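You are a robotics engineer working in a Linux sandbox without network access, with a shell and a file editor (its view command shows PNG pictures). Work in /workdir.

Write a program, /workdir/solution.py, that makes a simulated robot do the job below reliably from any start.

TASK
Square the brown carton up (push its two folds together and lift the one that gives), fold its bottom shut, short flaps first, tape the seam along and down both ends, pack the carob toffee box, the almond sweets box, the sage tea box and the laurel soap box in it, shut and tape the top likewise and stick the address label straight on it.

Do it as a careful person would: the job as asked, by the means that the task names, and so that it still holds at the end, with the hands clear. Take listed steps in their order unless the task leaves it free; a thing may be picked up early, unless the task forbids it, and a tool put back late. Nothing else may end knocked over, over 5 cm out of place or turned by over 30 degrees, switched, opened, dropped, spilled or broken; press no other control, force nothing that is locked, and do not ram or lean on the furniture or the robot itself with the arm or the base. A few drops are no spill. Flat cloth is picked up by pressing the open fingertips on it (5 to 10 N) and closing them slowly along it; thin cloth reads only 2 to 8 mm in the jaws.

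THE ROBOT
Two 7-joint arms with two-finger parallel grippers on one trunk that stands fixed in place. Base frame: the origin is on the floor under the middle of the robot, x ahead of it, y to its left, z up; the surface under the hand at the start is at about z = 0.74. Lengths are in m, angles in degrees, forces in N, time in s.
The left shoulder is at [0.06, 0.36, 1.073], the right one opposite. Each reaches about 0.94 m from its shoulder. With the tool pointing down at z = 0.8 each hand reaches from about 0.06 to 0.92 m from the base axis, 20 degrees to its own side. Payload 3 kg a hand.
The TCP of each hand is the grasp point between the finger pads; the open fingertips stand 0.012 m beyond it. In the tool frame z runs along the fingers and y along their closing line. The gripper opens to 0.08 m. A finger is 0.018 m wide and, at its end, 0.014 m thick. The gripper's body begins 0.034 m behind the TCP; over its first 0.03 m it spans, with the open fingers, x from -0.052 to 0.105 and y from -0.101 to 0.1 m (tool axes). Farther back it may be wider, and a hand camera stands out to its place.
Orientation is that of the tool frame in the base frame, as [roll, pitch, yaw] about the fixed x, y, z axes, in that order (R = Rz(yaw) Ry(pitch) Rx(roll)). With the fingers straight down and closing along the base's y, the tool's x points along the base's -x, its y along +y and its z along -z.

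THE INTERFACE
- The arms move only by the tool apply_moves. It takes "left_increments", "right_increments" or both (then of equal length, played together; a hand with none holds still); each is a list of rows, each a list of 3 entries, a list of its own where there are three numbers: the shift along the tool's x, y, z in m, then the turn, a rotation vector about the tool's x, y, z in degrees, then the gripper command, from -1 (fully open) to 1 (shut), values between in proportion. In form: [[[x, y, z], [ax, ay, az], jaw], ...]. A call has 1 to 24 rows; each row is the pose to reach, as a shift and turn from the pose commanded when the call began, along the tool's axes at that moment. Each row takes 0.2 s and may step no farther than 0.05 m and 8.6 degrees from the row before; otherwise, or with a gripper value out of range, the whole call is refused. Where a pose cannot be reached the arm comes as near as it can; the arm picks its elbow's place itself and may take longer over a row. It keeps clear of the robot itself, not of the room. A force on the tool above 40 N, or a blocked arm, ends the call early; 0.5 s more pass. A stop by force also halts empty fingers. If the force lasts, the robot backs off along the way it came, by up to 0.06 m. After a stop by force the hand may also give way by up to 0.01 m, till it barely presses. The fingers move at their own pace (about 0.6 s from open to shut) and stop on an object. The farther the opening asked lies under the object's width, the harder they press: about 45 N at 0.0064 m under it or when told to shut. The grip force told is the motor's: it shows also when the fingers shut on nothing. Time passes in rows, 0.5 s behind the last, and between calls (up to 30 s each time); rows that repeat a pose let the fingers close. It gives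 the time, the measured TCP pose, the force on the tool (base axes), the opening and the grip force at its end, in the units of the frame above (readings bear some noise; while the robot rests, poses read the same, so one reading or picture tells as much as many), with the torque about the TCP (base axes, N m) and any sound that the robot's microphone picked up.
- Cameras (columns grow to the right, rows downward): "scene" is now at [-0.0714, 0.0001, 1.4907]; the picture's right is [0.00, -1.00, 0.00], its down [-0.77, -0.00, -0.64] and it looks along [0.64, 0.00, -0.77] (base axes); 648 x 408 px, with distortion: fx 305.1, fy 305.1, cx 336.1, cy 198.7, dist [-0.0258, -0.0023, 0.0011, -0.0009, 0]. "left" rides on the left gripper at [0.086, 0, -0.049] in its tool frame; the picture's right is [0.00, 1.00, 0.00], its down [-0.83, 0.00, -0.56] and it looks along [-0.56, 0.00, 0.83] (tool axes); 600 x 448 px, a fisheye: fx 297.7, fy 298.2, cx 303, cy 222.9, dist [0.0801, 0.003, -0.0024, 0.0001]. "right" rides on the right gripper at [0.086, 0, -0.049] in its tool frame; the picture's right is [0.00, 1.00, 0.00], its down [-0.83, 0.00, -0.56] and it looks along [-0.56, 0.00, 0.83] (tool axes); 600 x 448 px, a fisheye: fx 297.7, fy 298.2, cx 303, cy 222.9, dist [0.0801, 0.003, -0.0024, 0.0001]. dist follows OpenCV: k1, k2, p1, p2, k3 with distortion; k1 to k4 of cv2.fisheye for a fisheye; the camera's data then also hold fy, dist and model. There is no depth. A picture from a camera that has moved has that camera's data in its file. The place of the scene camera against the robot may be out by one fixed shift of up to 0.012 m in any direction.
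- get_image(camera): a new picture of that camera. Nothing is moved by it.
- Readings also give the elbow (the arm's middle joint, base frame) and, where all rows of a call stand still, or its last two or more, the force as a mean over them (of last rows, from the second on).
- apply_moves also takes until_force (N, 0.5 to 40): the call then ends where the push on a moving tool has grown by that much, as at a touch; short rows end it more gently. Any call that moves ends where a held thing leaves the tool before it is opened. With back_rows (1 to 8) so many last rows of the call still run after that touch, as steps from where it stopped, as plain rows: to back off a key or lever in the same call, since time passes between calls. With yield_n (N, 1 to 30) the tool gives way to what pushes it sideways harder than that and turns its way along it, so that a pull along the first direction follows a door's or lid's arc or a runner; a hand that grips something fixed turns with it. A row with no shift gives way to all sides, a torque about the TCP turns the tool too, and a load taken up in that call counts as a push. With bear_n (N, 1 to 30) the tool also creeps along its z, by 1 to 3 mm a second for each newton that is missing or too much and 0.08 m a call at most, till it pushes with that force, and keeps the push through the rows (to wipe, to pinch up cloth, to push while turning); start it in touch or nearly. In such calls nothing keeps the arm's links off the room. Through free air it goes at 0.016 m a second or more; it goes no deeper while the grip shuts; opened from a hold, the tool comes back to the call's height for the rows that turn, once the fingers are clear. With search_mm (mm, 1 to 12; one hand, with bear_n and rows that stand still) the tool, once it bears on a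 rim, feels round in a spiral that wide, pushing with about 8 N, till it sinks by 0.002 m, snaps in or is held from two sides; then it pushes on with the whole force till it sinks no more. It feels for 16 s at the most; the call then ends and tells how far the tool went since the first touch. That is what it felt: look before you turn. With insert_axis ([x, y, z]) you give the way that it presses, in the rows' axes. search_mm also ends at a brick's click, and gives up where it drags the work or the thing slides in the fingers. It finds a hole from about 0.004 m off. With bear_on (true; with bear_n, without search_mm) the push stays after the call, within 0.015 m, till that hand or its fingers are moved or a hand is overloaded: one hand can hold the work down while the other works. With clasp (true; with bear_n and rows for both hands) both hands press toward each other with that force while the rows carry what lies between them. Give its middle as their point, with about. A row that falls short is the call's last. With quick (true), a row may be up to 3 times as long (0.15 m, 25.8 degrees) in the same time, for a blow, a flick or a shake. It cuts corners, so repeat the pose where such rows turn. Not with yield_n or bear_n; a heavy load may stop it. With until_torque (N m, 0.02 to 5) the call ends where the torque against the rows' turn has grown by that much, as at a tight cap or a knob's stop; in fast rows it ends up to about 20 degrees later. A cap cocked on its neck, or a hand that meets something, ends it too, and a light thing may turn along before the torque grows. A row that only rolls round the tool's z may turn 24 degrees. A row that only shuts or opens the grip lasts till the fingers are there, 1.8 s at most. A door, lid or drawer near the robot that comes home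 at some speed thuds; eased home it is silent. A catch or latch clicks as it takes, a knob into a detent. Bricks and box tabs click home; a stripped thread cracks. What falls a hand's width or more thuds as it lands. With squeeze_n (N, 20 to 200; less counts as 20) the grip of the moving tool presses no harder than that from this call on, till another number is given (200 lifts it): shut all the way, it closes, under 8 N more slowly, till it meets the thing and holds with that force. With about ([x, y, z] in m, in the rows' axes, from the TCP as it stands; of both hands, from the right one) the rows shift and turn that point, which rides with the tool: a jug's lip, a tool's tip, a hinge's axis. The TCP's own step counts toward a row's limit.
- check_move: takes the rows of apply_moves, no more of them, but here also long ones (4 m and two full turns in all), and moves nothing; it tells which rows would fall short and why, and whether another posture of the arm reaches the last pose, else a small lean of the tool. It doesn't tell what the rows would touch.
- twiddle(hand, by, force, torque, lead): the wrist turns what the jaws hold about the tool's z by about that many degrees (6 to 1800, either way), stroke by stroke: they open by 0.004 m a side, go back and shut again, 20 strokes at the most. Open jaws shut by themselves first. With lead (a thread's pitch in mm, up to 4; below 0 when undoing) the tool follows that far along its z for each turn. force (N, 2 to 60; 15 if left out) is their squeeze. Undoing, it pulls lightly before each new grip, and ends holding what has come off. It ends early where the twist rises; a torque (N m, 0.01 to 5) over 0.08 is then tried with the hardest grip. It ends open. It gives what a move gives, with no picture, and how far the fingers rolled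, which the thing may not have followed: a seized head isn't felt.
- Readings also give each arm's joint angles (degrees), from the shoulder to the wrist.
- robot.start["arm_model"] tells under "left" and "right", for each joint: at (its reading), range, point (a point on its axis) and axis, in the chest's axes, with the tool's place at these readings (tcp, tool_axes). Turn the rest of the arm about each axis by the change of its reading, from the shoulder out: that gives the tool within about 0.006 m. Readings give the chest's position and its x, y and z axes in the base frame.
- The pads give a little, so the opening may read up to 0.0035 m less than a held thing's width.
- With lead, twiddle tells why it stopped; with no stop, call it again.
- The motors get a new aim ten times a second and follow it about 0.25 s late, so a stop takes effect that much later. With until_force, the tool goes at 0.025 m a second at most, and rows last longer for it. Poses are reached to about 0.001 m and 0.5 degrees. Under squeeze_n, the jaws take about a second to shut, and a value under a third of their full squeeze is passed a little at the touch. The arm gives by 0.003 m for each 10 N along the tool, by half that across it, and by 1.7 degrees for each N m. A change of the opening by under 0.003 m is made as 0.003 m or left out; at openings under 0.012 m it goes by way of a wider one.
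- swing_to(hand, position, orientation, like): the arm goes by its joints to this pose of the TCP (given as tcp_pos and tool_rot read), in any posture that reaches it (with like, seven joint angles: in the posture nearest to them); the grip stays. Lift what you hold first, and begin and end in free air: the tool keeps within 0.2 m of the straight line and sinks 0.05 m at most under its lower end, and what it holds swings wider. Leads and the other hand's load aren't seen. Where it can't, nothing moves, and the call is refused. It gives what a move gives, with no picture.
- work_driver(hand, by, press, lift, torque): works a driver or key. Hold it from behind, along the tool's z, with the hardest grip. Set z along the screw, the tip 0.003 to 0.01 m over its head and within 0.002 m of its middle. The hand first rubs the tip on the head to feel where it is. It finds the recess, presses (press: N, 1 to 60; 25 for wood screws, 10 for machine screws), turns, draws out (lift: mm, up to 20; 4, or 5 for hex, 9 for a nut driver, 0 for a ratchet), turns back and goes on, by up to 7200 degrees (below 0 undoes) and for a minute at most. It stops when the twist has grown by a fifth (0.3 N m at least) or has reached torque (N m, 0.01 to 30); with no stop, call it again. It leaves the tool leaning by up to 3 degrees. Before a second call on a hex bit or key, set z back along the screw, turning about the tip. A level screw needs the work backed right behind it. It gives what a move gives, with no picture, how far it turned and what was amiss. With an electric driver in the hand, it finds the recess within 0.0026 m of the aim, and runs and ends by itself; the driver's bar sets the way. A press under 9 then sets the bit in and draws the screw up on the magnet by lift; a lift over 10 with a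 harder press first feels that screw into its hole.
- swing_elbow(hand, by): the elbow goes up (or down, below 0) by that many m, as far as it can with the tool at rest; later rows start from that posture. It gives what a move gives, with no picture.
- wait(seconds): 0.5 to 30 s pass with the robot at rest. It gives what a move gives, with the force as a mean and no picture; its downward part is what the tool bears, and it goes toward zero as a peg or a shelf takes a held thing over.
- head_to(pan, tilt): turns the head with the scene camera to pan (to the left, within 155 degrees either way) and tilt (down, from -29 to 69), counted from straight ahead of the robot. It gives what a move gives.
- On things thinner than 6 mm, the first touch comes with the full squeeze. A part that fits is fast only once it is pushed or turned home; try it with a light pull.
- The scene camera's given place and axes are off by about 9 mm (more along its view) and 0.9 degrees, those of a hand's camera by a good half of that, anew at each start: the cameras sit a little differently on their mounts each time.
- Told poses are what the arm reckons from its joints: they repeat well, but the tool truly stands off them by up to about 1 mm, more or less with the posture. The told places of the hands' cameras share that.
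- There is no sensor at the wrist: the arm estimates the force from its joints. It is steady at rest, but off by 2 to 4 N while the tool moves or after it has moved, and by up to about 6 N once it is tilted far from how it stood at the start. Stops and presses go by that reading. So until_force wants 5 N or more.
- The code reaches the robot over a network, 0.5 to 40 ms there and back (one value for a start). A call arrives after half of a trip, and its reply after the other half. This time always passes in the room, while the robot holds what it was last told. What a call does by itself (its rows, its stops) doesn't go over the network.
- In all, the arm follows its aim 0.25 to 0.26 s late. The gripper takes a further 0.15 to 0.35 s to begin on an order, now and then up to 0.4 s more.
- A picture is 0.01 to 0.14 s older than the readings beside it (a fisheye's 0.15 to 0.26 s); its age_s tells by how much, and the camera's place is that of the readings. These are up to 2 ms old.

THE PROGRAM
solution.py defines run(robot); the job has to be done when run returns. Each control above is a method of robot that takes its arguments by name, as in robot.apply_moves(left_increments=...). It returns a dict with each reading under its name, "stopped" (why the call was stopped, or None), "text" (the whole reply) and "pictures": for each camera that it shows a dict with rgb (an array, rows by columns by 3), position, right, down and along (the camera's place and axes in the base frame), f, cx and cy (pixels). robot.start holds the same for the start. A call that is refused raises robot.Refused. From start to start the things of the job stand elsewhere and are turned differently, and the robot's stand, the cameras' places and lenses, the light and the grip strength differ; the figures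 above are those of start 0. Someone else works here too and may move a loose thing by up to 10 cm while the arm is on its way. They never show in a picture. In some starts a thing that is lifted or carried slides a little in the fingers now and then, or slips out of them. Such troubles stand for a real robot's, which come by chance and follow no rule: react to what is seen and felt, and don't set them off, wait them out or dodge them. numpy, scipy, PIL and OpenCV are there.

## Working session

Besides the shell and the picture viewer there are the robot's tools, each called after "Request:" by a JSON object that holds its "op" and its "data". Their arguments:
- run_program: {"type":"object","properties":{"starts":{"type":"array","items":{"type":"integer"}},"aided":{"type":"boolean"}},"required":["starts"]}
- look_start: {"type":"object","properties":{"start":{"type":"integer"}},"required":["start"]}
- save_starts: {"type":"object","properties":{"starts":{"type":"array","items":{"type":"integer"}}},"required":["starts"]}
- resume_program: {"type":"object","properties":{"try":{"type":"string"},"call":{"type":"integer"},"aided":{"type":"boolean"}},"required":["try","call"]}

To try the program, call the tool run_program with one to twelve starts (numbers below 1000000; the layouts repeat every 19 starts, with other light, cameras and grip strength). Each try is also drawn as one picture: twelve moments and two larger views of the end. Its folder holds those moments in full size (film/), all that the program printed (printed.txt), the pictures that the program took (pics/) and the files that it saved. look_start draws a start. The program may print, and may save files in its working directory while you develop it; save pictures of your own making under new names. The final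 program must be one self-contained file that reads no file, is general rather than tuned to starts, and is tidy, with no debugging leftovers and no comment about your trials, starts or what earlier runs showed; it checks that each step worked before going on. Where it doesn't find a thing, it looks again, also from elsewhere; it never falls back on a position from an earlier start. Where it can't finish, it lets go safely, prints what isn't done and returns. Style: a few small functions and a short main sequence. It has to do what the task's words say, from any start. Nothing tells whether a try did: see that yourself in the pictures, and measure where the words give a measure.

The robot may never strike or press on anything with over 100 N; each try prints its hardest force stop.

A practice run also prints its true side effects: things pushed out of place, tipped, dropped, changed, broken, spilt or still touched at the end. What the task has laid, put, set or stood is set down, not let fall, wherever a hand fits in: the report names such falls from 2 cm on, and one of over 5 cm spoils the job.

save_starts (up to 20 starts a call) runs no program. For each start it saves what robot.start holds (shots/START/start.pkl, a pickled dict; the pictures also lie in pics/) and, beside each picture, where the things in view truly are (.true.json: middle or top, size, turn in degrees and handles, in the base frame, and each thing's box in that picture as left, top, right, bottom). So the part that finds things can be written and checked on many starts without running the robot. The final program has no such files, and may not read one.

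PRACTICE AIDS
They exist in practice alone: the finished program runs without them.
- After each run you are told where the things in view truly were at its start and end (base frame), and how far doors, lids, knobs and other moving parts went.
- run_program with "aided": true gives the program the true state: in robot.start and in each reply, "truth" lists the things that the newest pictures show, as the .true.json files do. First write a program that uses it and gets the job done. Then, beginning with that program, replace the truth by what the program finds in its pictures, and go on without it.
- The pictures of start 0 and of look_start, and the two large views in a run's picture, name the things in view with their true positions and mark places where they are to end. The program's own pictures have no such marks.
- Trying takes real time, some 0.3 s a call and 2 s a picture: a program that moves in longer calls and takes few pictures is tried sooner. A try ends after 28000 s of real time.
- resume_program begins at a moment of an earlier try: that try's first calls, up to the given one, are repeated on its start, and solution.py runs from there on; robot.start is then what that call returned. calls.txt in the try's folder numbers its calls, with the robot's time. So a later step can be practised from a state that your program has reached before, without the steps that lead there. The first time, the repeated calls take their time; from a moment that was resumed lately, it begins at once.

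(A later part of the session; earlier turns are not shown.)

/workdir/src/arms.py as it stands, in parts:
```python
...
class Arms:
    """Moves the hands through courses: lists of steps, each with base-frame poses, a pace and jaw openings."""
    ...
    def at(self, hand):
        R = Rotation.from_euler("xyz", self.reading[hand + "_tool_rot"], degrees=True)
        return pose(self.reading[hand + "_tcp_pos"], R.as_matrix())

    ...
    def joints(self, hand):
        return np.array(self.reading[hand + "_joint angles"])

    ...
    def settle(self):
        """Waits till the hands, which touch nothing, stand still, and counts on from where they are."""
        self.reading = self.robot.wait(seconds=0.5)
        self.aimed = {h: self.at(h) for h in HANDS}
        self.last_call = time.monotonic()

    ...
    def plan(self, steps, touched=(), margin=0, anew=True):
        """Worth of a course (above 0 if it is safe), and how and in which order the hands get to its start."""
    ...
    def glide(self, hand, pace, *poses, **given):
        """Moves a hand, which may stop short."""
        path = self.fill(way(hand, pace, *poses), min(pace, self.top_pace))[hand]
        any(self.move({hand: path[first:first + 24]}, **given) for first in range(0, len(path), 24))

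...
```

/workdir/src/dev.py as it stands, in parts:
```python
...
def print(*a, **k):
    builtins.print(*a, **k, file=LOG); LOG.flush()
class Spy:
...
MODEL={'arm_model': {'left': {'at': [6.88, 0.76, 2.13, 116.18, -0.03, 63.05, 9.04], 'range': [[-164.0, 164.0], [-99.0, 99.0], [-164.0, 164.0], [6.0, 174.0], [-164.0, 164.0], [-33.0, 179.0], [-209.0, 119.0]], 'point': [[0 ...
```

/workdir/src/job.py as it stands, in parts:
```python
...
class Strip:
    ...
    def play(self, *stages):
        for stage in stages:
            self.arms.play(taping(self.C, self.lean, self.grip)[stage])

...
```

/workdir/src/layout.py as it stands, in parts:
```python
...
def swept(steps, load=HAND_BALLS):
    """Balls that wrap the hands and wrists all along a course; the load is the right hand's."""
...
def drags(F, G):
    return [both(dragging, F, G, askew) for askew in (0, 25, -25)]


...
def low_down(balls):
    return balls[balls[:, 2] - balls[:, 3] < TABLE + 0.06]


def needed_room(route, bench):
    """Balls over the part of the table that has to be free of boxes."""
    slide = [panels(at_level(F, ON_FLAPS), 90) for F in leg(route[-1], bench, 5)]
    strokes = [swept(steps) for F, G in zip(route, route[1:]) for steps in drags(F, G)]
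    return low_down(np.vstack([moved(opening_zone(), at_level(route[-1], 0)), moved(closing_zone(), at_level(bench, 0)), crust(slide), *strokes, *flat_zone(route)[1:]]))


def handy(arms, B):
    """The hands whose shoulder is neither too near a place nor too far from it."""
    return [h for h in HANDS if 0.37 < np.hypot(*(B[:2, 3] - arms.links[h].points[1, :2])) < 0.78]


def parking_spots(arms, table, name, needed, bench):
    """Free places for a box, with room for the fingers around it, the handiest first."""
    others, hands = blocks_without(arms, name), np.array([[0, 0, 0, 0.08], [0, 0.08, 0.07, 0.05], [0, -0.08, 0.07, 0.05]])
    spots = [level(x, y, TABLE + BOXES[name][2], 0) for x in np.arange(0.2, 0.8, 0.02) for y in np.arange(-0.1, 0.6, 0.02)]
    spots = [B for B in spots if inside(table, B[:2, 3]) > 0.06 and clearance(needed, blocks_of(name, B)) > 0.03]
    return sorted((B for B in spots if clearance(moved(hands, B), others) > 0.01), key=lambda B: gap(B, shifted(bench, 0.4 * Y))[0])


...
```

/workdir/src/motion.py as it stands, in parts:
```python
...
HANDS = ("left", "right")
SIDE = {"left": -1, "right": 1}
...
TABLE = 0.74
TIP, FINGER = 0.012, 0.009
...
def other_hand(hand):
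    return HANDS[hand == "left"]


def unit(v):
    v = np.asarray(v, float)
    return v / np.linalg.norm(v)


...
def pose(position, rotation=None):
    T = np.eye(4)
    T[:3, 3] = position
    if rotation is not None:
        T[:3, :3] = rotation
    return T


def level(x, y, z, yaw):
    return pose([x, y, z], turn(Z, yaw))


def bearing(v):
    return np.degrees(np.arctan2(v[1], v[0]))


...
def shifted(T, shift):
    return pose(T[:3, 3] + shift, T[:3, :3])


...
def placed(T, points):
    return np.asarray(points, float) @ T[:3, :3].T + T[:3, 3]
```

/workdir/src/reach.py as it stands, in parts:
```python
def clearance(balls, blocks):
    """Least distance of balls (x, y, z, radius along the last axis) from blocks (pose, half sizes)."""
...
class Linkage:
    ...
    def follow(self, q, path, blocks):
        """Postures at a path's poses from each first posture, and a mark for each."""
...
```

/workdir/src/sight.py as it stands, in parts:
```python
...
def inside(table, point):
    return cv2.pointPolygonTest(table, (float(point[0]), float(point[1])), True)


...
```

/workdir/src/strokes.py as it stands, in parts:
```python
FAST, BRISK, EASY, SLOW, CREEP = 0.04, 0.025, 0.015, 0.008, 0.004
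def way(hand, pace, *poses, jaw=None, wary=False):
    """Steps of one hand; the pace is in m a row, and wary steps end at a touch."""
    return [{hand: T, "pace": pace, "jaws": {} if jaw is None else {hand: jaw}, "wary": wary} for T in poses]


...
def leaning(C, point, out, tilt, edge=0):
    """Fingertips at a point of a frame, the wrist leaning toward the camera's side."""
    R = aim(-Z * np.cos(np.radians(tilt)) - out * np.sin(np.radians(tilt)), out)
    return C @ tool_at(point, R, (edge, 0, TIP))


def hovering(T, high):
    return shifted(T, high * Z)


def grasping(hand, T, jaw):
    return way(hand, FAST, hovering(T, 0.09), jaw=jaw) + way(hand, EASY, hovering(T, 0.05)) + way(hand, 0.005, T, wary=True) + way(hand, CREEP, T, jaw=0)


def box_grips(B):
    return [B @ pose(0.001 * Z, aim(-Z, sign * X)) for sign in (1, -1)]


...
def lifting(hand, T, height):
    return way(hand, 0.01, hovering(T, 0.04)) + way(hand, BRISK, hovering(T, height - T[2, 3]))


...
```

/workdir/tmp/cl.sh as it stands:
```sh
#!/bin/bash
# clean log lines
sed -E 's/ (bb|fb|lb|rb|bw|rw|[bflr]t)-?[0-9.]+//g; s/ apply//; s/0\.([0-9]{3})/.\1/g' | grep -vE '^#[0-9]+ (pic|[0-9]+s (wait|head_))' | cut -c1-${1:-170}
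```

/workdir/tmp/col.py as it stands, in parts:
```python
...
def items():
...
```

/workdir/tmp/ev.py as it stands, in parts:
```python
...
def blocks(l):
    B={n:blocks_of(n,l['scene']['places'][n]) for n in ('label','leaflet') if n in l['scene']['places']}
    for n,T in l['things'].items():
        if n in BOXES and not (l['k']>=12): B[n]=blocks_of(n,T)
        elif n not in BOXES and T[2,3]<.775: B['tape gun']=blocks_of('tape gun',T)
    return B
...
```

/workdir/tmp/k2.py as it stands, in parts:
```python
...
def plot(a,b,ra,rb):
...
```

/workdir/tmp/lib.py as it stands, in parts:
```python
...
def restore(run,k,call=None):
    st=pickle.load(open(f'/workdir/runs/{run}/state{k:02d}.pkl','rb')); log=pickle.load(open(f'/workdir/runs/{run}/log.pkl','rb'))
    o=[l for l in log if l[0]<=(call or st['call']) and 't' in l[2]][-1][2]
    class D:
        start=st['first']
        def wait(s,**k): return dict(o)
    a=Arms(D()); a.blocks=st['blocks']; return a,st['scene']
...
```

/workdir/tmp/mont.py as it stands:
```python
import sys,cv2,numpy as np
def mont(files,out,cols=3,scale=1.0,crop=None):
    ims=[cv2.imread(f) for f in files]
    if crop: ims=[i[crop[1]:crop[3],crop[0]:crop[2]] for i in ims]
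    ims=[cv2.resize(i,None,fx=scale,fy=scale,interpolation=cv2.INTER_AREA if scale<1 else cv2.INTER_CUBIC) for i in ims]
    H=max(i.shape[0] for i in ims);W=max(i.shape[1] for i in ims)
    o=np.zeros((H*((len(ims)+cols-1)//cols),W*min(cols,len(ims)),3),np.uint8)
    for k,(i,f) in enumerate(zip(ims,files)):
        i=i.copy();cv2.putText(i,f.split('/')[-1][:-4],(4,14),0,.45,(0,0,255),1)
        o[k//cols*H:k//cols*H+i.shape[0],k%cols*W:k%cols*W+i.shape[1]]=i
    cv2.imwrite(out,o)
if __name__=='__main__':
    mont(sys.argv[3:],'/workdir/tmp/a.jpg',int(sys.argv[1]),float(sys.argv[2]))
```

View /workdir/runs/087_start61/film.png

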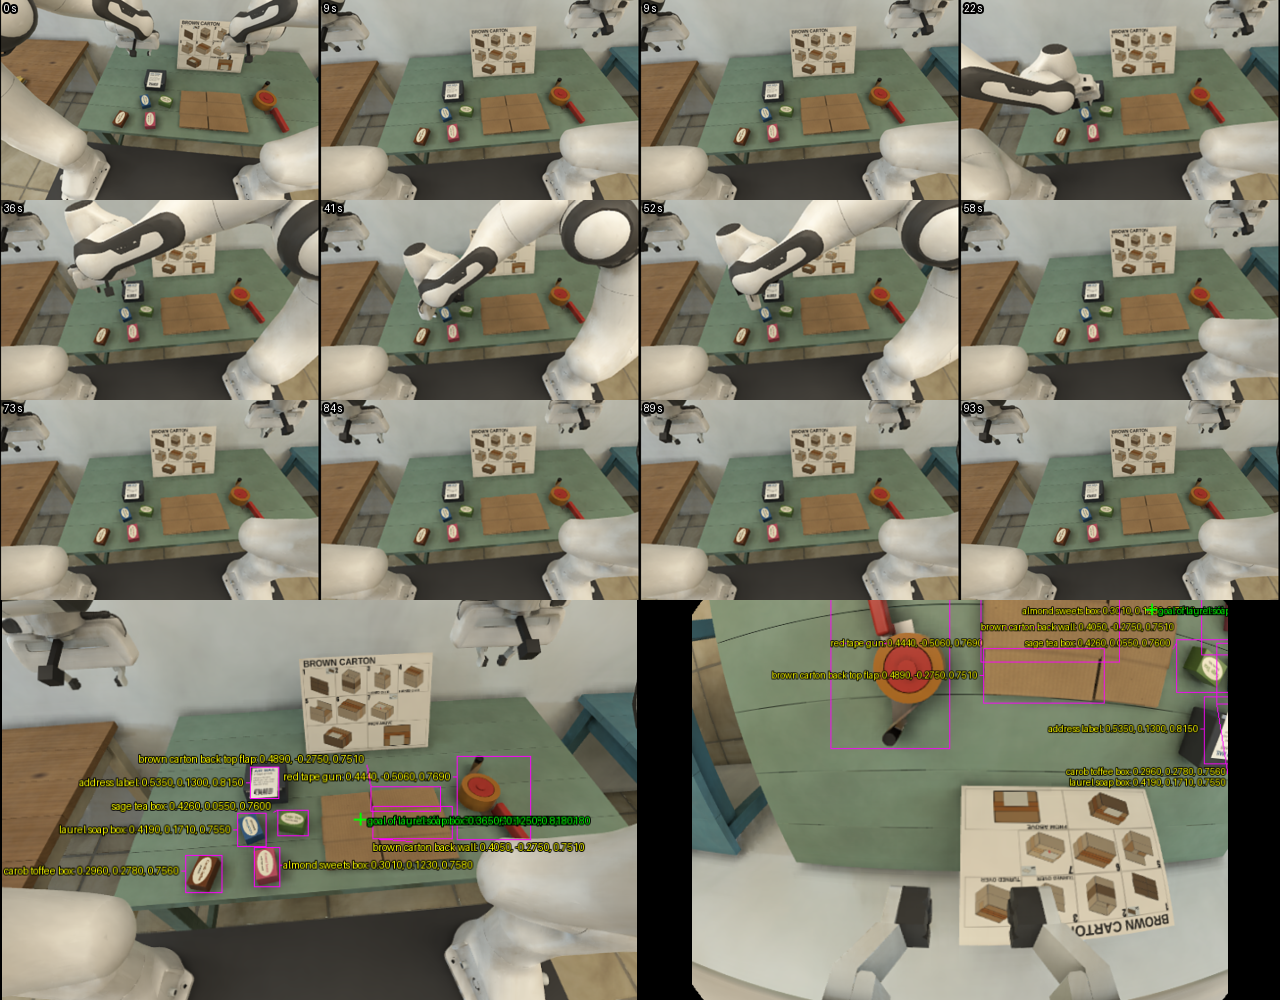

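```bash
cd /workdir && cat > tmp/p1.py <<'E'
exec(open('tmp/lib.py').read())
import matplotlib; matplotlib.use('Agg'); import matplotlib.pyplot as plt
a,sc=restore('087_start61',2,56)
print(sc.keys())
table=sc['table']; bench=sc['bench']; print(table, bench[:3,3], bearing(bench[:,0]))
goal=level(.4,-.13,TABLE,-78); route=[sc['carton'],goal]
needed=needed_room(route,bench)
needed=np.vstack([needed,low_down(swept(drags(*route)[0]))-[0,0,0,.008]])
name='almond sweets box'
spots=parking_spots(a,table,name,needed,bench)
plt.figure(figsize=(10,8)); plt.scatter(-needed[:,1],needed[:,0],s=needed[:,3]*3000,c='lightgrey')
for B in spots:
    plt.plot(-B[1,3],B[0,3],'.',c={():'k',('left',):'b',('right',):'r',('left','right'):'g'}[tuple(handy(a,B))])
for n,bl in a.blocks.items():
    for P,h in bl:
        c=placed(P,np.array([[1,1,0],[1,-1,0],[-1,-1,0],[-1,1,0],[1,1,0]])*h); plt.plot(-c[:,1],c[:,0],'k')
    print(n, round(float(clearance(needed,bl)),3))
xs=[(x,y) for x in np.arange(.1,1,.01) for y in np.arange(-.8,.8,.01) if abs(inside(table,np.array([x,y])))<.005]
plt.plot([-y for x,y in xs],[x for x,y in xs],'c.',ms=2)
plt.axis('equal'); plt.savefig('tmp/a.png')
E
OMP_NUM_THREADS=1 python3 tmp/p1.py
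```

```text
Traceback (most recent call last):
  File "/workdir/tmp/p1.py", line 2, in <module>
    import matplotlib; matplotlib.use('Agg'); import matplotlib.pyplot as plt
    ^^^^^^^^^^^^^^^^^
ModuleNotFoundError: No module named 'matplotlib'
```

```bash
cd /workdir && cat >> tmp/lib.py <<'E'
class Map:
    def __init__(s,k=900): s.k=k; s.im=np.full((int(.9*k),int(1.5*k),3),255,np.uint8)
    def px(s,p): return int((.75-p[1])*s.k),int((.95-p[0])*s.k)
    def dot(s,p,c=(0,0,0),r=.004,fill=-1): cv2.circle(s.im,s.px(p),max(1,int(r*s.k)),c,fill)
    def blocks(s,bl):
        for n,some in bl.items():
            for P,h in some:
                c=placed(P,np.array([[1,1,0],[1,-1,0],[-1,-1,0],[-1,1,0]])*h); cv2.polylines(s.im,[np.array([s.px(p) for p in c])],True,(0,0,0),1)
            cv2.putText(s.im,n[:6],s.px(some[0][0][:2,3]),0,.4,(0,0,0),1)
    def table(s,t):
        for x in np.arange(.1,1,.01):
            for y in np.arange(-.8,.8,.01):
                if abs(inside(t,np.array([x,y])))<.005: s.dot((x,y),(200,200,0),.002)
    def save(s,f='tmp/a.png'): cv2.imwrite(f,s.im)
E
cat > tmp/p1.py <<'E'
exec(open('tmp/lib.py').read())
a,sc=restore('087_start61',2,56)
table=sc['table']; bench=sc['bench']; print(bench[:3,3], bearing(bench[:,0]))
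goal=level(.4,-.13,TABLE,-78); route=[sc['carton'],goal]
needed=needed_room(route,bench)
needed=np.vstack([needed,low_down(swept(drags(*route)[0]))-[0,0,0,.008]])
name='almond sweets box'
spots=parking_spots(a,table,name,needed,bench)
m=Map()
for b in needed: m.dot(b,(215,215,215),b[3])
for B in spots:
    m.dot(B[:2,3],{():(0,0,0),('left',):(255,0,0),('right',):(0,0,255),('left','right'):(0,160,0)}[tuple(handy(a,B))])
for n,bl in a.blocks.items(): print(n, round(float(clearance(needed,bl)),3))
m.blocks(a.blocks); m.table(table); m.save()
for h in HANDS:
    for k in (0,1):
        G=box_grips(sc['places'][name])[k]
        print(h,k,a.plan(grasping(h,G,.078)+lifting(h,G,.97),[name,'carton'])[0])
E
OMP_NUM_THREADS=1 python3 tmp/p1.py
```

```text
[ 0.46 -0.16  0.74] -143.0
leaflet 0.072
label 0.01
tape gun 0.007
carob toffee box 0.093
almond sweets box -0.018
sage tea box -0.022
laurel soap box 0.025
carton -0.011
left 0 3.3643591527373586
left 1 3.3617693058478864
right 0 3.5903611312409294
right 1 3.4296094953450784
```

View /workdir/tmp/a.png

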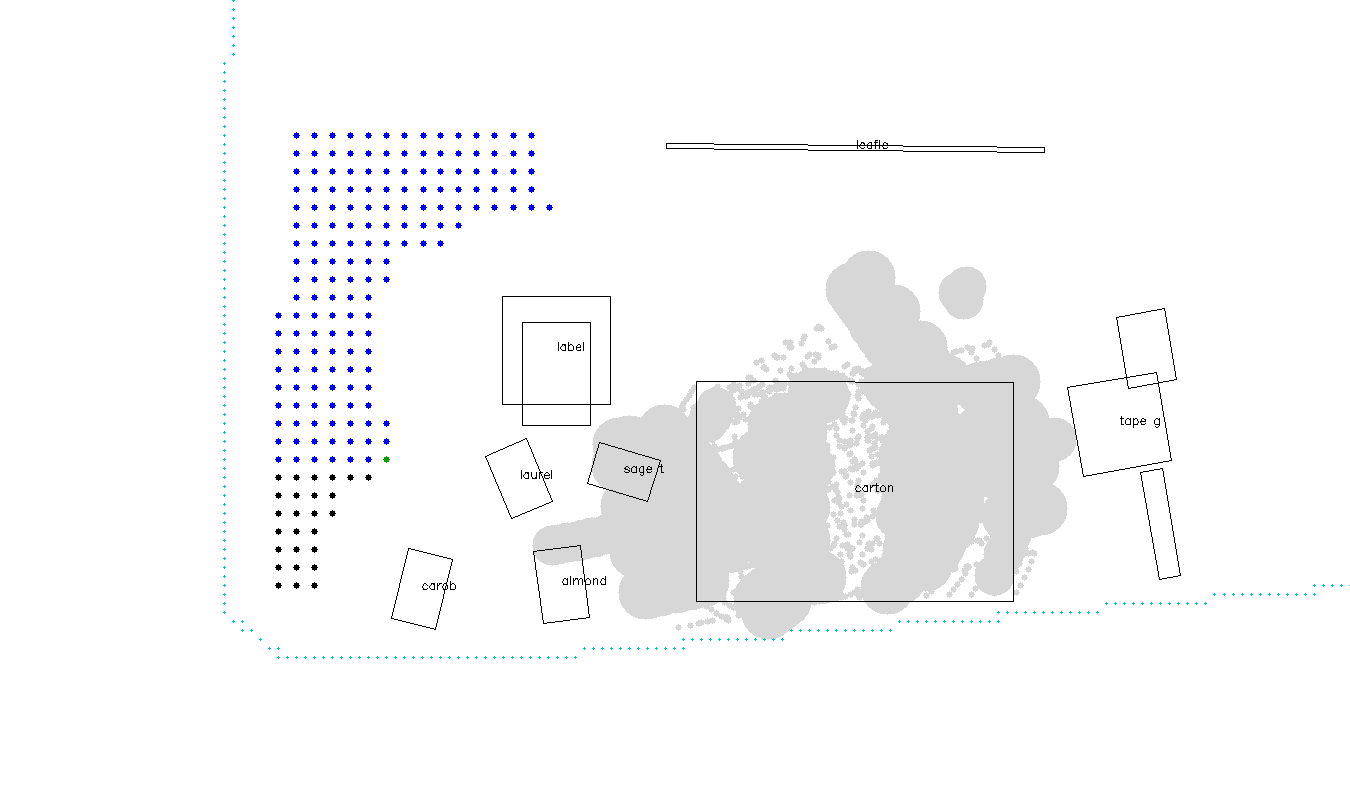

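```bash
cd /workdir && cat src/dev.py src/devrun.py mk.sh; for r in runs/08[0-7]_*; do grep -H -A2 -E '^#[0-9]+ .*[LR]\[.* 0\.79[0-9]\].* w12' $r/log.txt | grep -E '0\.7[78][0-9]\].* w12' | sh tmp/cl.sh 150 | head -4; done
```

```text
# ---------------- dev helpers ----------------
import pickle, time
np.set_printoptions(precision=4, suppress=True, linewidth=200)
import builtins
LOG = open('log.txt', 'w')
def print(*a, **k):
    builtins.print(*a, **k, file=LOG); LOG.flush()
class Spy:
    def __init__(s, robot):
        s.r = robot; s.start = robot.start; s.Refused = robot.Refused; s.n = 0; s.truth = {}; s.log = []; s.verbose = True
        s.take(robot.start)
        s.first = robot.start if 'arm_model' in robot.start else MODEL
    def take(s, o):
        s.fresh = {t['name'].replace('brown carton ', ''): t for t in o.get('truth', [])}
        s.truth.update(s.fresh)
    def __getattr__(s, name):
        def call(**k):
            try: o = getattr(s.r, name)(**k)
            except s.Refused as e: print('  REFUSED', str(e)[:330]); raise
            s.n += 1; s.take(o)
            s.log.append((s.n, name, {a: b for a, b in o.items() if a not in ('pictures', 'text')}))
            if s.verbose and 't' in o:
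                hs = [h for h in HANDS if h + '_increments' in k or k.get('hand') == h] or HANDS
                f = lambda v, d=3: '[' + ' '.join(f'{x:.{d}f}' for x in v) + ']'
                extra = [l for l in o['text'].split('\n') if not l.startswith(('t:', 'left_', 'right_', 'chest', 'head', 'left joints', 'right joints', 'stops so far'))]
                extra = [l[:130] for l in extra]
                print(f"#{s.n} {o['t']:.0f}s {name[:5]}", *[f"{h[0].upper()}{f(o[h+'_tcp_pos'])} F{f(o[h+'_force'],1)} w{o[h+'_gripper_width']*1000:.0f}" + (f" q{f(o[h+'_joint angles'],0)}" if s.verbose > 1 else '') for h in hs], s.angles(), *extra)
            elif s.verbose and name == 'get_image':
                print(f"#{s.n} pic {k['camera']}", s.angles())
            return o
        return call
    def angles(s):
        return ' '.join(''.join(w[0] for w in n.split()[:2]) + f"{t['now']:.1f}" for n, t in sorted(s.fresh.items()) if 'now' in t)
    def show(s, *names):
        for n, t in s.fresh.items():
            if any(m in n for m in names): print('   ', {a: b for a, b in t.items() if a != 'box'})
    def save(s):
        pickle.dump(s.log, open('log.pkl', 'wb'))

def run(robot):
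    spy = Spy(robot)
    try:
        main(spy)
    except Exception:
        import traceback; print(traceback.format_exc()); builtins.print(traceback.format_exc()[-600:])
    spy.save()
    print('END', spy.n)

CAM = np.array([[0, 1, 0], [-.8266, 0, -.5628], [-.5628, 0, .8266]]).T
def eye_pose(cam, target, right):
    cam = np.array(cam, float); al = unit(np.array(target) - cam)
    r = unit(np.array(right, float) - al * np.dot(right, al)); R = np.array([r, np.cross(al, r), al]).T @ CAM.T
    u, _, vt = np.linalg.svd(R); R = u @ vt
    return pose(cam - R @ np.array([.086, 0, -.049]), R)

MODEL={'arm_model': {'left': {'at': [6.88, 0.76, 2.13, 116.18, -0.03, 63.05, 9.04], 'range': [[-164.0, 164.0], [-99.0, 99.0], [-164.0, 164.0], [6.0, 174.0], [-164.0, 164.0], [-33.0, 179.0], [-209.0, 119.0]], 'point': [[0.06, 0.36, 0.0], [0.06, 0.36, 0.0], [0.0642, 0.3595, 0.316], [0.1456, 0.3466, 0.3149], [0.5207, 0.287, 0.2144], [0.5207, 0.287, 0.2144], [0.6076, 0.2732, 0.1075]], 'axis': [[0.0, 0.0, -1.0], [0.1198, 0.9928, 0.0], [-0.0132, 0.0016, -0.9999], [0.1567, 0.9876, -0.0005], [-0.8804, 0.1399, 0.4531], [0.157, 0.9876, 0.0], [-0.0002, 0.0001, 1.0]], 'slides': [False, False, False, False, False, False, False], 'tcp': [0.6076, 0.2732, 0.0075], 'tool_axes': [[-1.0, -0.0002, -0.0002], [-0.0002, 1.0, -0.0001], [0.0002, -0.0001, -1.0]]}, 'right': {'at': [10.23, -3.97, 4.94, 135.65, 0.46, 48.3, 14.88], 'range': [[-164.0, 164.0], [-99.0, 99.0], [-164.0, 164.0], [6.0, 174.0], [-164.0, 164.0], [-33.0, 179.0], [-209.0, 119.0]], 'point': [[0.06, -0.36, 0.0], [0.06, -0.36, 0.0], [0.0385, -0.3639, 0.3152], [0.1179, -0.3423, 0.3209], [0.4479, -0.2542, 0.1271], [0.4479, -0.2542, 0.1271], [0.533, -0.2316, 0.0201]], 'axis': [[0.0, 0.0, 1.0], [-0.1775, 0.9841, 0.0], [-0.0682, -0.0123, 0.9976], [-0.2614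, 0.9652, -0.006], [0.7218, 0.1913, -0.6652], [-0.2563, 0.9666, 0.0], [0.0001, 0.0, -1.0]], 'slides': [False, False, False, False, False, False, False], 'tcp': [0.533, -0.2316, -0.0799], 'tool_axes': [[-1.0, 0.0005, -0.0001], [0.0005, 1.0, 0.0], [0.0001, 0.0, -1.0]]}}, 'chest position': [-0.0001, 0.0001, 1.073], 'chest axes': [[1.0, 0.0004, 0.0], [-0.0004, 1.0, 0.0], [0.0, 0.0, 1.0]]}

# ---------------- dev run ----------------
import base64, traceback
def _mm(v): return '[' + ' '.join('%.0f' % (1000 * x) for x in v) + ']'
def _f(T): return '(%.3f,%.3f,%.0f)' % (*T[:2, 3], bearing(T[:, 0]))
def _wrap(cls, name, after):
    old = getattr(cls, name) if isinstance(cls, type) else cls[name]
    def new(*a, **k):
        t0 = time.process_time(); out = old(*a, **k); after(out, time.process_time() - t0, *a, **k); return out
    setattr(cls, name, new) if isinstance(cls, type) else cls.__setitem__(name, new)
SPY = None; LAST = {}
def _note(out, dt, s, name, T):
    t = SPY.fresh.get({'label': 'address label', 'tape gun': 'red tape gun'}.get(name, name)); e = ''
    if t and name != 'leaflet': e = 'err%s %.1f' % (_mm(T[:2, 3] - t['centre'][:2]), (bearing(T[:, 0]) - t['yaw'] - 90 * (name == 'label') + 90) % 180 - 90)
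    print('  note', name[:6], _f(T), e)
def _true_carton(s):
    t = SPY.truth.get('brown carton')
    if not t: return ''
    c = np.array(t['centre']); loc = (c - s.carton[:3, 3]) @ s.carton[:3, :3]
    if s.shape is not lying: loc[1] -= np.sign(loc[1]) * .077
    return 'err%s yaw%.1f tilt%s' % (_mm(loc[:2]), (t['yaw'] - bearing(s.carton[:, 0]) + 90) % 180 - 90, t['tilt']) + ' ' + ' '.join(''.join(w[0] for w in n.split()[:2]) + '%.0f' % v['now'] for n, v in sorted(SPY.truth.items()) if 'now' in v and (abs(v['now']) > 2.5) and n not in ('back wall', 'right wall'))
def _look(out, dt, s, *o): print('  look', [n for n, v in SHAPES.items() if v is s.shape][0], _f(s.carton), np.round(s.angles).astype(int), 'sh%.2f' % LAST['share'], _true_carton(s), '%.0fs' % dt)
def _fit(out, dt, *a): LAST['share'] = out[1]; LAST.setdefault('all', []).append(round(float(out[1]), 2))
def _ready(out, dt, s, *c, **k): print('  ready', out, '/', len(c), LAST.get('plans', [])[-len(c):][out], '%.0fs' % dt); LAST['plans'] = []
def _plan(out, dt, s, *a, **k): LAST.setdefault('plans', []).append('%.2f %s' % (out[0], ''.join(h[0] + str(min(int(kind), 2)) for h, kind, q in out[1])))
def _enter(out, dt, s, hand, T, kind, q):
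    if kind > 1 or not out:
        last = [o for n, name, o in SPY.log if name == 'swing_to']
        print('  enter', hand, out, 'dq', (last[-1][hand + '_joint angles'] - q).round().astype(int) if out else '', q.round().astype(int))
_wrap(Arms, 'poised', lambda out, *a: out or print('  NOT POISED', LAST.get('plans', [])[-1:]))
_wrap(Scene, 'note', _note); _wrap(Scene, 'look', _look); _wrap(globals(), 'fit_carton', _fit); _wrap(Arms, 'ready', _ready); _wrap(Arms, 'plan', _plan); _wrap(Arms, 'enter', _enter)
_wrap(Arms, 'withdraw', lambda *a: print('  WITHDRAW', LAST.get('plans', [])[-8:], LAST.get('all', [])[-3:]))
_wrap(globals(), 'choose_bench', lambda out, dt, *a: print('  bench', _f(out[0]), 'lean %.0f of %.0f' % (out[1], a[-1]), '%.0fs' % dt))
for _n in ('choose_opening',): _wrap(globals(), _n, lambda out, dt, *a, n=_n: print(' ', n, _f(out), '%.0fs' % dt))
_wrap(globals(), 'choose_route', lambda out, dt, *a: print('  route', *map(_f, out), '%.0fs' % dt))
_wrap(globals(), 'camera_mounts', lambda out, dt, *a: print('  mounts', *[_mm(T[:3, 3]) + str(Rotation.from_matrix(T[:3, :3]).as_rotvec(degrees=True).round(1)) for T in out.values()]))
def _grip(out, dt, view):
    T = ARMS.at('right'); t = SPY.fresh.get('red tape gun'); f = lambda c, h: '%s ry%.0f' % (_mm(c), np.degrees(np.arctan2((c - h)[2], (h - c)[0])))
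    print('  grip', _mm(out), 'true', t and f(*placed(np.linalg.inv(T), [t['centre'], t['handles'][0]])))
_wrap(globals(), 'handle_distances', _grip)
_wrap(Strip, 'push', lambda out, dt, s, n: print('  push %.1f' % out, _mm(placed(np.linalg.inv(s.C), s.roller())), 'C', _mm(s.C[:3, 3])))
_wrap(globals(), 'let_go', lambda *a: print('  LET GO done'))
_init = Failed.__init__
def _failed(s, *a):
    _init(s, *a); print('  FAILED', str(a[0])[:150], *['%s:%d' % (f.name, f.lineno) for f in traceback.extract_stack()[:-1] if f.name not in ('new', 'check') and f.filename.endswith('solution.py')][-5:], LAST.get('plans', [])[-4:], LAST.get('all', [])[-4:]); TROUBLES.append(str(a[0])[:60])
Failed.__init__ = _failed; TROUBLES = []
SHAPES = {'lying': lying, 'bottom': BOTTOM_UP, 'top': TOP_UP, 'end': on_end}
def _state(scene, k):
    a = scene.arms
    d = {n: v for n, v in scene.__dict__.items() if n not in ('arms', 'shape', 'states')}
    return dict(k=k, scene=d, shape=[n for n, v in SHAPES.items() if v is scene.shape], blocks=a.blocks, opening=a.opening, aimed=a.aimed, first={n: SPY.first[n] for n in ('arm_model', 'chest position', 'chest axes')})
def run(robot):
    global SPY, ARMS
    SPY = spy = Spy(robot); first = 0; now = robot.wait(seconds=0.5)['t'] if RESUME else 0; state = pickle.loads(base64.b64decode(min(RESUME, key=lambda r: abs(r[0] + 0.6 - now))[1])) if RESUME else None; spy.n += bool(RESUME)
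    if state: spy.first = state['first']
    spy.start = spy.first; ARMS = arms = Arms(spy); scene = Scene(arms); result = 'DONE'
    if state:
        scene.__dict__.update(state['scene']); scene.shape = SHAPES[state['shape'][0]]; arms.blocks, arms.opening, first = state['blocks'], state['opening'], state['k']; scene.states = [(scene.shape, scene.angles)]; scene.hold(scene.held, scene.holder, scene.grip)
    try:
        for k, step in list(enumerate(STEPS))[first:STOP]:
            print('STEP', k, step.__name__, 'call', spy.n, 't', arms.reading['t']); pickle.dump(dict(_state(scene, k), call=spy.n), open('state%02d.pkl' % k, 'wb'))
            result = 'in ' + step.__name__; insist(step, scene); result = 'DONE'
        if STOP: pickle.dump(dict(_state(scene, STOP), call=spy.n), open('state%02d.pkl' % STOP, 'wb'))
        finish(scene)
    except Exception as e:
        print(*['%s:%d' % (f.name, f.lineno) for f in traceback.extract_tb(e.__traceback__) if f.name != 'new']); print(LAST.get('plans', [])[-8:], LAST.get('all', [])[-5:]); result += ' ' + repr(e)
        for c in CAMERAS: spy.get_image(camera=c)
    spy.save(); print('END', spy.n, result); builtins.print(result[:100], TROUBLES)
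#!/bin/bash
# mk.sh [stop step] [state.pkl] -> dev solution.py
cd /workdir; cat src/{motion,reach,arms,strokes,camera,sight,layout,scene,job,dev,devrun}.py > solution.py
python3 - "$@" >> solution.py <<'PY'
import sys,base64,pickle
a=sys.argv[1:]; print('STOP =',(int(a[0]) or None) if a else None)
R=[]
for f in a[1:]:
    st=pickle.load(open(f,'rb')); log=pickle.load(open(f.rsplit('/',1)[0]+'/log.pkl','rb')); t=[l[2]['t'] for l in log if l[0]<=st['call'] and 't' in l[2]][-1]
    R.append((t,base64.b64encode(open(f,'rb').read()).decode())); print(f,'call',st['call'],'t',t,file=sys.stderr)
print('RESUME =',repr(R))
PY
[ -n "$EXTRA" ] && cat $EXTRA >> solution.py
python3 -m py_compile solution.py && python3 -m pyflakes solution.py 2>/dev/null | head
runs/080_start16/log.txt-#442 731s R[.369 .275 .787] F[1.4 -0.3 4.6] w12
runs/080_start16/log.txt-#443 732s R[.319 .276 .788] F[0.6 1.5 4.4] w12
runs/087_start54/log.txt-#415 622s L[.373 .275 .788] F[-0.5 0.1 0.3] w12 lw87.4 stopped in row 11 (left hand): the force on the tool passed its limit 
runs/087_start54/log.txt-#428 648s L[.372 .274 .788] F[-0.3 0.1 0.8] w12 stopped in row 11 (left hand): the force on the tool passed its limit at 90 N
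runs/087_start54/log.txt-#441 670s L[.373 .275 .788] F[0.3 -0.8 0.5] w12 stopped in row 11 (left hand): the force on the tool passed its limit at 68 N
runs/087_start54/log.txt-#454 693s L[.373 .275 .788] F[-0.3 2.4 10.3] w12
```

```bash
cd /workdir && ls shots | tr '\n' ' '; python3 tmp/mont.py 4 0.5 $(for i in 0 1 2 3 4 5 6 7 8 9 10 11 12 13 14 15 16 17 18; do echo shots/$i/pics/000_scene.png; done)
```

```text
0 1 10 11 12 13 14 15 16 17 18 2 3 4 5 6 7 8 9 
```

View /workdir/tmp/a.jpg

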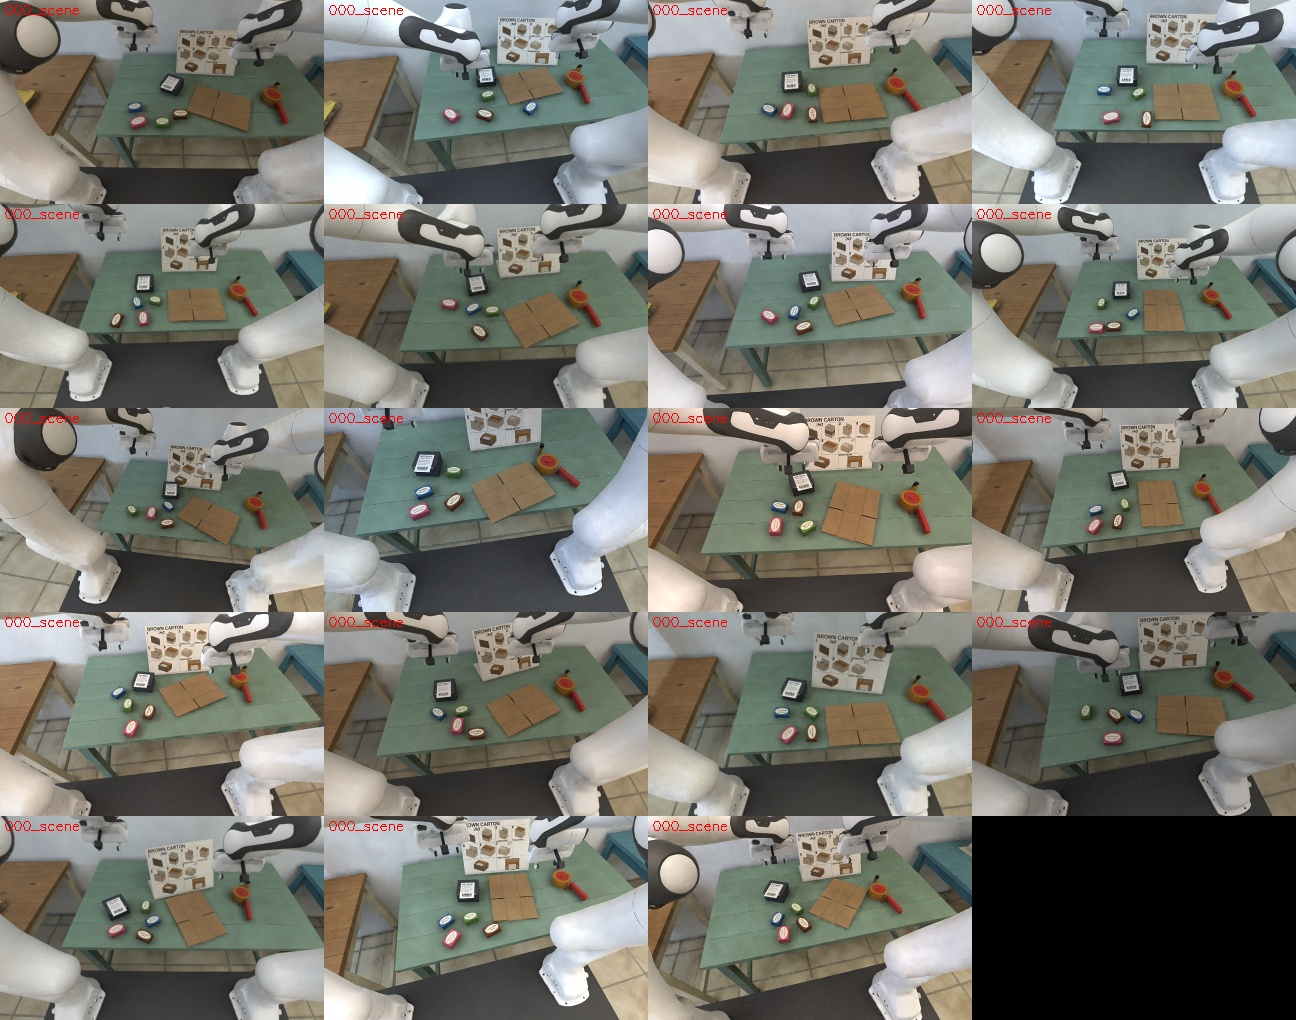

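```bash
cd /workdir && cat > tmp/x.py <<'E'
def run(robot):
    spy = Spy(robot); spy.start = MODEL; arms = Arms(spy); spy.verbose = 2
    T0 = arms.at('left'); B = level(.373, .275, .776, 0); out = unit(T0[:3, 0] * [1, 1, 0])
    for tilt, jaw, n in ((-12, .012, 4), (10, .012, 2), (-12, .025, 2)):
        for k in range(n):
            held = leaning(B, [0, 0, -0.002], out, tilt, np.sign(tilt) * FINGER)
            print('TILT', tilt, jaw)
            try:
                arms.play(way('left', SLOW, hovering(held, .03), hovering(held, .007), jaw=jaw) + way('left', .0007, held))
                arms.play(way('left', SLOW, shifted(held, .015 * Y), held))
            except Failed as e: pass
            arms.glide('left', EASY, hovering(held, .04)); arms.settle()
    spy.get_image(camera='scene'); spy.save()
E
EXTRA=tmp/x.py ./mk.sh 0
```

```text
(no output)
```

Request:
{"op": "resume_program", "data": {"try": "087_start54", "call": 413, "aided": true}}

```text
start 54: the program ran to its end; ended at 681 s after 37 calls; force stops 9, the hardest at 51 N; side effects: none; picture: runs/088_start54/film.png
truly, at the start (base frame, m): brown carton middle [0.419, -0.182, 0.742], turned 21.0 degrees; carob toffee box middle [0.34, 0.122, 0.756], turned -116.0 degrees; brown carton inside top [0.434, -0.219, 0.818], turned 21.0 degrees; almond sweets box middle [0.372, 0.275, 0.758], turned -60.0 degrees; sage tea box middle [0.535, 0.131, 0.76], turned -4.0 degrees; laurel soap box middle [0.437, 0.084, 0.755], turned 119.0 degrees; address label middle [0.493, 0.287, 0.815], turned -57.0 degrees; label feeder middle [0.515, 0.301, 0.777], turned -57.0 degrees; brown carton left bottom flap middle [0.425, -0.266, 0.748], turned to 0.0 degrees (shut 90.0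, open 0.0); brown carton front bottom flap middle [0.449, -0.26, 0.742], turned to 0.0 degrees (shut 90.0, open 0.0); brown carton back bottom flap middle [0.589, -0.207, 0.751], turned to 0.0 degrees (shut 90.0, open 0.0); red tape gun middle [0.6, -0.468, 0.769], turned -8.0 degrees; brown carton left wall middle [0.396, -0.191, 0.748], turned to 2.0 degrees (shut 90.0, open 0.0); brown carton back wall middle [0.56, -0.129, 0.751], turned to 178.0 degrees (shut 90.0, open 0.0); brown carton right top flap middle [0.554, -0.045, 0.744], turned to -0.0 degrees (shut 90.0, open 0.0); brown carton back top flap middle [0.53, -0.05, 0.751], turned to 0.0 degrees (shut 90.0, open 0.0)
truly, at the end (base frame, m): brown carton middle [0.414, -0.097, 0.787], turned 36.0 degrees; carob toffee box middle [0.428, -0.177, 0.763], turned 35.0 degrees; brown carton inside top [0.46, -0.159, 0.748], turned 36.0 degrees; almond sweets box middle [0.372, 0.284, 0.758], turned -61.0 degrees; sage tea box middle [0.535, 0.131, 0.76], turned -4.0 degrees; laurel soap box middle [0.422, 0.459, 0.755], turned -180.0 degrees; address label middle [0.493, 0.287, 0.815], turned -57.0 degrees; brown carton left top flap middle [0.381, -0.217, 0.867], turned to 1.0 degrees (shut 90.0, open 0.0); label feeder middle [0.515, 0.301, 0.777], turned -57.0 degrees; brown carton front top flap middle [0.398, -0.075, 0.86], turned to -45.5 degrees (shut 90.0, open 0.0); brown carton back top flap middle [0.527, -0.239, 0.859], turned to -46.2 degrees (shut 90.0, open 0.0); brown carton right top flap middle [0.545, -0.096, 0.867], turned to -0.1 degrees (shut 90.0, open 0.0); brown carton left wall middle [0.38, -0.217, 0.787], turned to 87.4 degrees (shut 90.0, open 0.0); brown carton back wall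 middle [0.511, -0.217, 0.787], turned to 92.6 degrees (shut 90.0, open 0.0); brown carton left bottom flap middle [0.41, -0.193, 0.746], turned to 89.9 degrees (shut 90.0, open 0.0); brown carton right wall middle [0.545, -0.097, 0.787], turned to 87.4 degrees (shut 90.0, open 0.0)
truly, parts that move: brown carton left bottom flap turns from 90 (shut) to 0 (open) degrees: 0 at the start, -0.4 to 109.1 on the way, 89.9 at the end; brown carton front bottom flap turns from 90 (shut) to 0 (open) degrees: 0 at the start, -45.2 to 90.3 on the way, 90.2 at the end; brown carton back bottom flap turns from 90 (shut) to 0 (open) degrees: 0 at the start, -45.3 to 90.3 on the way, 90.2 at the end; brown carton left wall turns from 90 (shut) to 0 (open) degrees: 2 at the start, 2 to 134.7 on the way, 87.4 at the end; brown carton back wall turns from 90 (shut) to 0 (open) degrees: 178 at the start, 45.3 to 178 on the way, 92.6 at the end; brown carton right top flap turns from 90 (shut) to 0 (open) degrees: -0 at the start, -0.1 to -0 on the way, -0.1 at the end; brown carton back top flap turns from 90 (shut) to 0 (open) degrees: 0 at the start, -63.2 to 7.4 on the way, -46.2 at the end; brown carton left top flap turns from 90 (shut) to 0 (open) degrees: 0 at the start, 0 to 1 on the way, 1 at the end
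```

```bash
cd /workdir && cat runs/088_start54/log.txt | sh tmp/cl.sh 175
```

```text
TILT -12 .012
#2 626s L[.379 .278 .795] F[-2.3 0.3 0.9] w12 q[-114 -19 120 166 -60 -12 -89] lw87.4
#3 629s L[.379 .278 .789] F[0.9 0.7 0.4] w12 q[-113 -22 120 164 -62 -15 -86] lw87.4 stopped in row 11 (left hand): the force on the tool passed its limit at 40 N (the readings
  FAILED a move was stopped (stopped in row 11 (left hand): the force on the tool passed its limit at 40 N (the readings are from after the stop); the commande run:1967 play:3
#4 629s L[.379 .278 .790] F[0.4 0.4 1.3] w12 q[-114 -22 120 164 -63 -14 -86] lw87.4 stopped in row 1 (left hand): the force on the tool passed its limit at 40 N (the readings 
TILT -12 .012
#6 632s L[.378 .277 .795] F[-0.4 -1.0 1.5] w12 q[-113 -20 120 165 -64 -12 -86] lw87.4
#7 635s L[.379 .277 .789] F[-0.7 1.5 6.8] w12 q[-114 -22 121 164 -63 -14 -86] lw87.4
#8 636s L[.379 .277 .789] F[1.4 0.1 1.7] w12 q[-113 -22 120 164 -63 -14 -86] lw87.4
#9 637s L[.379 .277 .789] F[0.6 1.4 3.6] w12 q[-113 -22 120 164 -63 -14 -86] lw87.4 stopped in row 1 (left hand): the force on the tool passed its limit at 51 N (the readings 
TILT -12 .012
#11 640s L[.379 .278 .795] F[-0.7 0.3 0.8] w12 q[-113 -20 120 165 -64 -13 -86] lw87.4
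#12 642s L[.378 .277 .789] F[0.2 -0.3 1.8] w12 q[-113 -22 120 164 -63 -14 -86] lw87.4 stopped in row 11 (left hand): the force on the tool passed its limit at 40 N (the readin
  FAILED a move was stopped (stopped in row 11 (left hand): the force on the tool passed its limit at 40 N (the readings are from after the stop); the commande run:1967 play:3
#13 644s L[.379 .278 .827] F[-1.1 0.6 -0.4] w12 q[-114 -2 118 167 -67 3 -90] lw87.4
TILT -12 .012
#15 646s L[.380 .277 .795] F[0.1 -0.7 0.4] w12 q[-114 -19 120 165 -64 -12 -86] lw87.4
#16 649s L[.380 .277 .789] F[1.5 0.0 1.1] w12 q[-114 -22 121 164 -63 -14 -86] lw87.4 stopped in row 11 (left hand): the force on the tool passed its limit at 40 N (the reading
  FAILED a move was stopped (stopped in row 11 (left hand): the force on the tool passed its limit at 40 N (the readings are from after the stop); the commande run:1967 play:3
#17 650s L[.378 .277 .827] F[2.2 0.0 0.7] w12 q[-113 -2 117 167 -68 3 -89] lw87.4
TILT 10 .012
#19 653s L[.367 .272 .795] F[-0.3 0.3 1.4] w12 q[-113 -11 135 162 38 23 -175] lw87.4
#20 656s L[.367 .272 .789] F[1.7 1.3 0.2] w12 q[-114 -12 137 161 42 23 -178] lw87.4 stopped in row 11 (left hand): the force on the tool passed its limit at 45 N (the readings
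  FAILED a move was stopped (stopped in row 11 (left hand): the force on the tool passed its limit at 45 N (the readings are from after the stop); the commande run:1967 play:3
#21 657s L[.367 .272 .827] F[1.1 -0.5 1.5] w12 q[-107 2 121 165 9 25 -153] lw87.4
TILT 10 .012
#23 660s L[.367 .273 .795] F[-0.7 -0.2 2.2] w12 q[-110 -12 132 162 42 24 -178] lw87.4
#24 662s L[.367 .273 .789] F[-2.9 1.0 11.5] w12 q[-111 -13 134 161 45 24 -180] lw87.4
#25 664s L[.368 .274 .789] F[1.2 4.0 9.4] w13 q[-110 -14 134 161 45 24 -180] lw87.4
#26 665s L[.367 .273 .827] F[0.6 -1.3 -1.0] w12 q[-101 3 115 165 8 25 -154] lw87.4
TILT -12 .025
#28 668s L[.379 .277 .795] F[-1.6 -0.7 1.2] w25 q[-113 -18 122 168 -48 -11 -100] lw87.4
#29 671s L[.379 .277 .790] F[-1.1 0.3 4.8] w25 q[-114 -20 124 167 -48 -13 -100] lw87.4
#30 672s L[.379 .288 .789] F[0.3 -0.8 4.0] w25 q[-115 -20 123 168 -49 -14 -101] lw87.4 stopped in row 3 (left hand): the force on the tool passed its limit at 40 N (the readin
  FAILED a move was stopped (stopped in row 3 (left hand): the force on the tool passed its limit at 40 N (the readings are from after the stop); the commanded run:1968 play:3
#31 674s L[.379 .278 .827] F[0.7 0.2 -1.7] w25 q[-98 -28 103 154 -108 -22 -39] lw87.4
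TILT -12 .025
#33 676s L[.379 .276 .795] F[-0.8 0.2 0.3] w25 q[-130 -17 134 156 -104 -6 -49] lw87.4
#34 679s L[.379 .277 .790] F[-0.6 -0.5 0.1] w25 q[-136 -17 141 154 -110 -6 -43] lw87.4 stopped in row 11 (left hand): the force on the tool passed its limit at 40 N (the readi
  FAILED a move was stopped (stopped in row 11 (left hand): the force on the tool passed its limit at 40 N (the readings are from after the stop); the commande run:1967 play:3
#35 680s L[.379 .277 .828] F[-0.9 0.9 0.6] w25 q[-100 -26 105 153 -112 -21 -36] lw87.4
```

```bash
cd /workdir && cat > tmp/p2.py <<'E'
exec(open('tmp/lib.py').read())
a,sc=restore('087_start61',2,56); a.blocks={'leaflet':a.blocks['leaflet']}; a.keep_in_touch=lambda:None
def put(h,x,y):
    T=pose([x,-SIDE[h]*y,1.137],a.aimed[h][:3,:3]); t,m=a.links[h].follow(a.joints(h)[None],[a.aimed[h],T],[])
    a.reading[h+'_joint angles']=list(t[0,-1]); a.aimed[h]=T; print(h,x,y,m.round(2))
hand=sys.argv[1]
for (px,py) in ([(.52,.4),(.4,.62),(.3,.7)] if hand=='right' else [(.52,.4)]):
    put(other_hand(hand),px,py)
    print('     ',' '.join('%4.2f'%y for y in np.arange(.46,.17,-.04)))
    for x in np.arange(.42,.21,-.04):
        row=[]
        for y in np.arange(.46,.17,-.04):
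            s=''
            for yaw in ((0,90) if hand=='right' else (0,45,90,135)):
                ok=any(a.plan(grasping(hand,G,.078)+lifting(hand,G,.97),[],-.05)[0]>0 for G in box_grips(level(x,y,.775,yaw)))
                s+='#' if ok else '.'
            row.append('%4s'%s)
        print('%.2f '%x,' '.join(row),flush=True)
E
(OMP_NUM_THREADS=1 python3 tmp/p2.py left > tmp/l.txt &  OMP_NUM_THREADS=1 python3 tmp/p2.py right > tmp/r.txt; wait); cat tmp/l.txt tmp/r.txt
```

```text
right 0.52 0.4 [1.]
      0.46 0.42 0.38 0.34 0.30 0.26 0.22 0.18
0.42  #### #### #### #### #### #### #### ####
0.38  #### #### #### #### #### #### #### ####
0.34  #### #### #### #### #### #### #### ####
0.30  #### .... .... .... .... ##.# #### ####
0.26  .... .... .... .... .... .... .... ####
0.22  .... .... .... .... .... .... .... ....
left 0.52 0.4 [1.]
      0.46 0.42 0.38 0.34 0.30 0.26 0.22 0.18
0.42    ..   ..   ..   ..   ##   ##   ##   ##
0.38    ..   ..   ..   ##   ##   ##   ##   ##
0.34    ..   ..   ##   ##   ##   ##   ##   ##
0.30    ..   ..   ##   ##   ##   ##   ##   ##
0.26    ..   ..   ..   ##   ##   ##   ##   ##
0.22    ..   ..   ..   ..   .#   ##   ##   ##
left 0.4 0.62 [1.]
      0.46 0.42 0.38 0.34 0.30 0.26 0.22 0.18
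0.42    ..   ..   ..   ##   ##   ##   ##   ##
0.38    ..   ..   ..   ##   ##   ##   ##   ##
0.34    ..   ..   ##   ##   ##   ##   ##   ##
0.30    ..   ..   ##   ##   ##   ##   ##   ##
0.26    ..   ..   ..   ##   ##   ##   ##   ##
0.22    ..   ..   ..   ..   #.   #.   ##   ##
left 0.3 0.7 [1.]
      0.46 0.42 0.38 0.34 0.30 0.26 0.22 0.18
0.42    ..   ..   ..   ##   ##   ##   ##   ##
0.38    ..   ..   ..   ##   ##   ##   ##   ##
0.34    ..   ..   ##   ##   ##   ##   ##   ##
0.30    ..   ..   ##   ##   ##   ##   ##   ##
0.26    ..   ..   ..   ##   ##   ##   ##   ##
0.22    ..   ..   ..   ..   #.   #.   ##   ##
```

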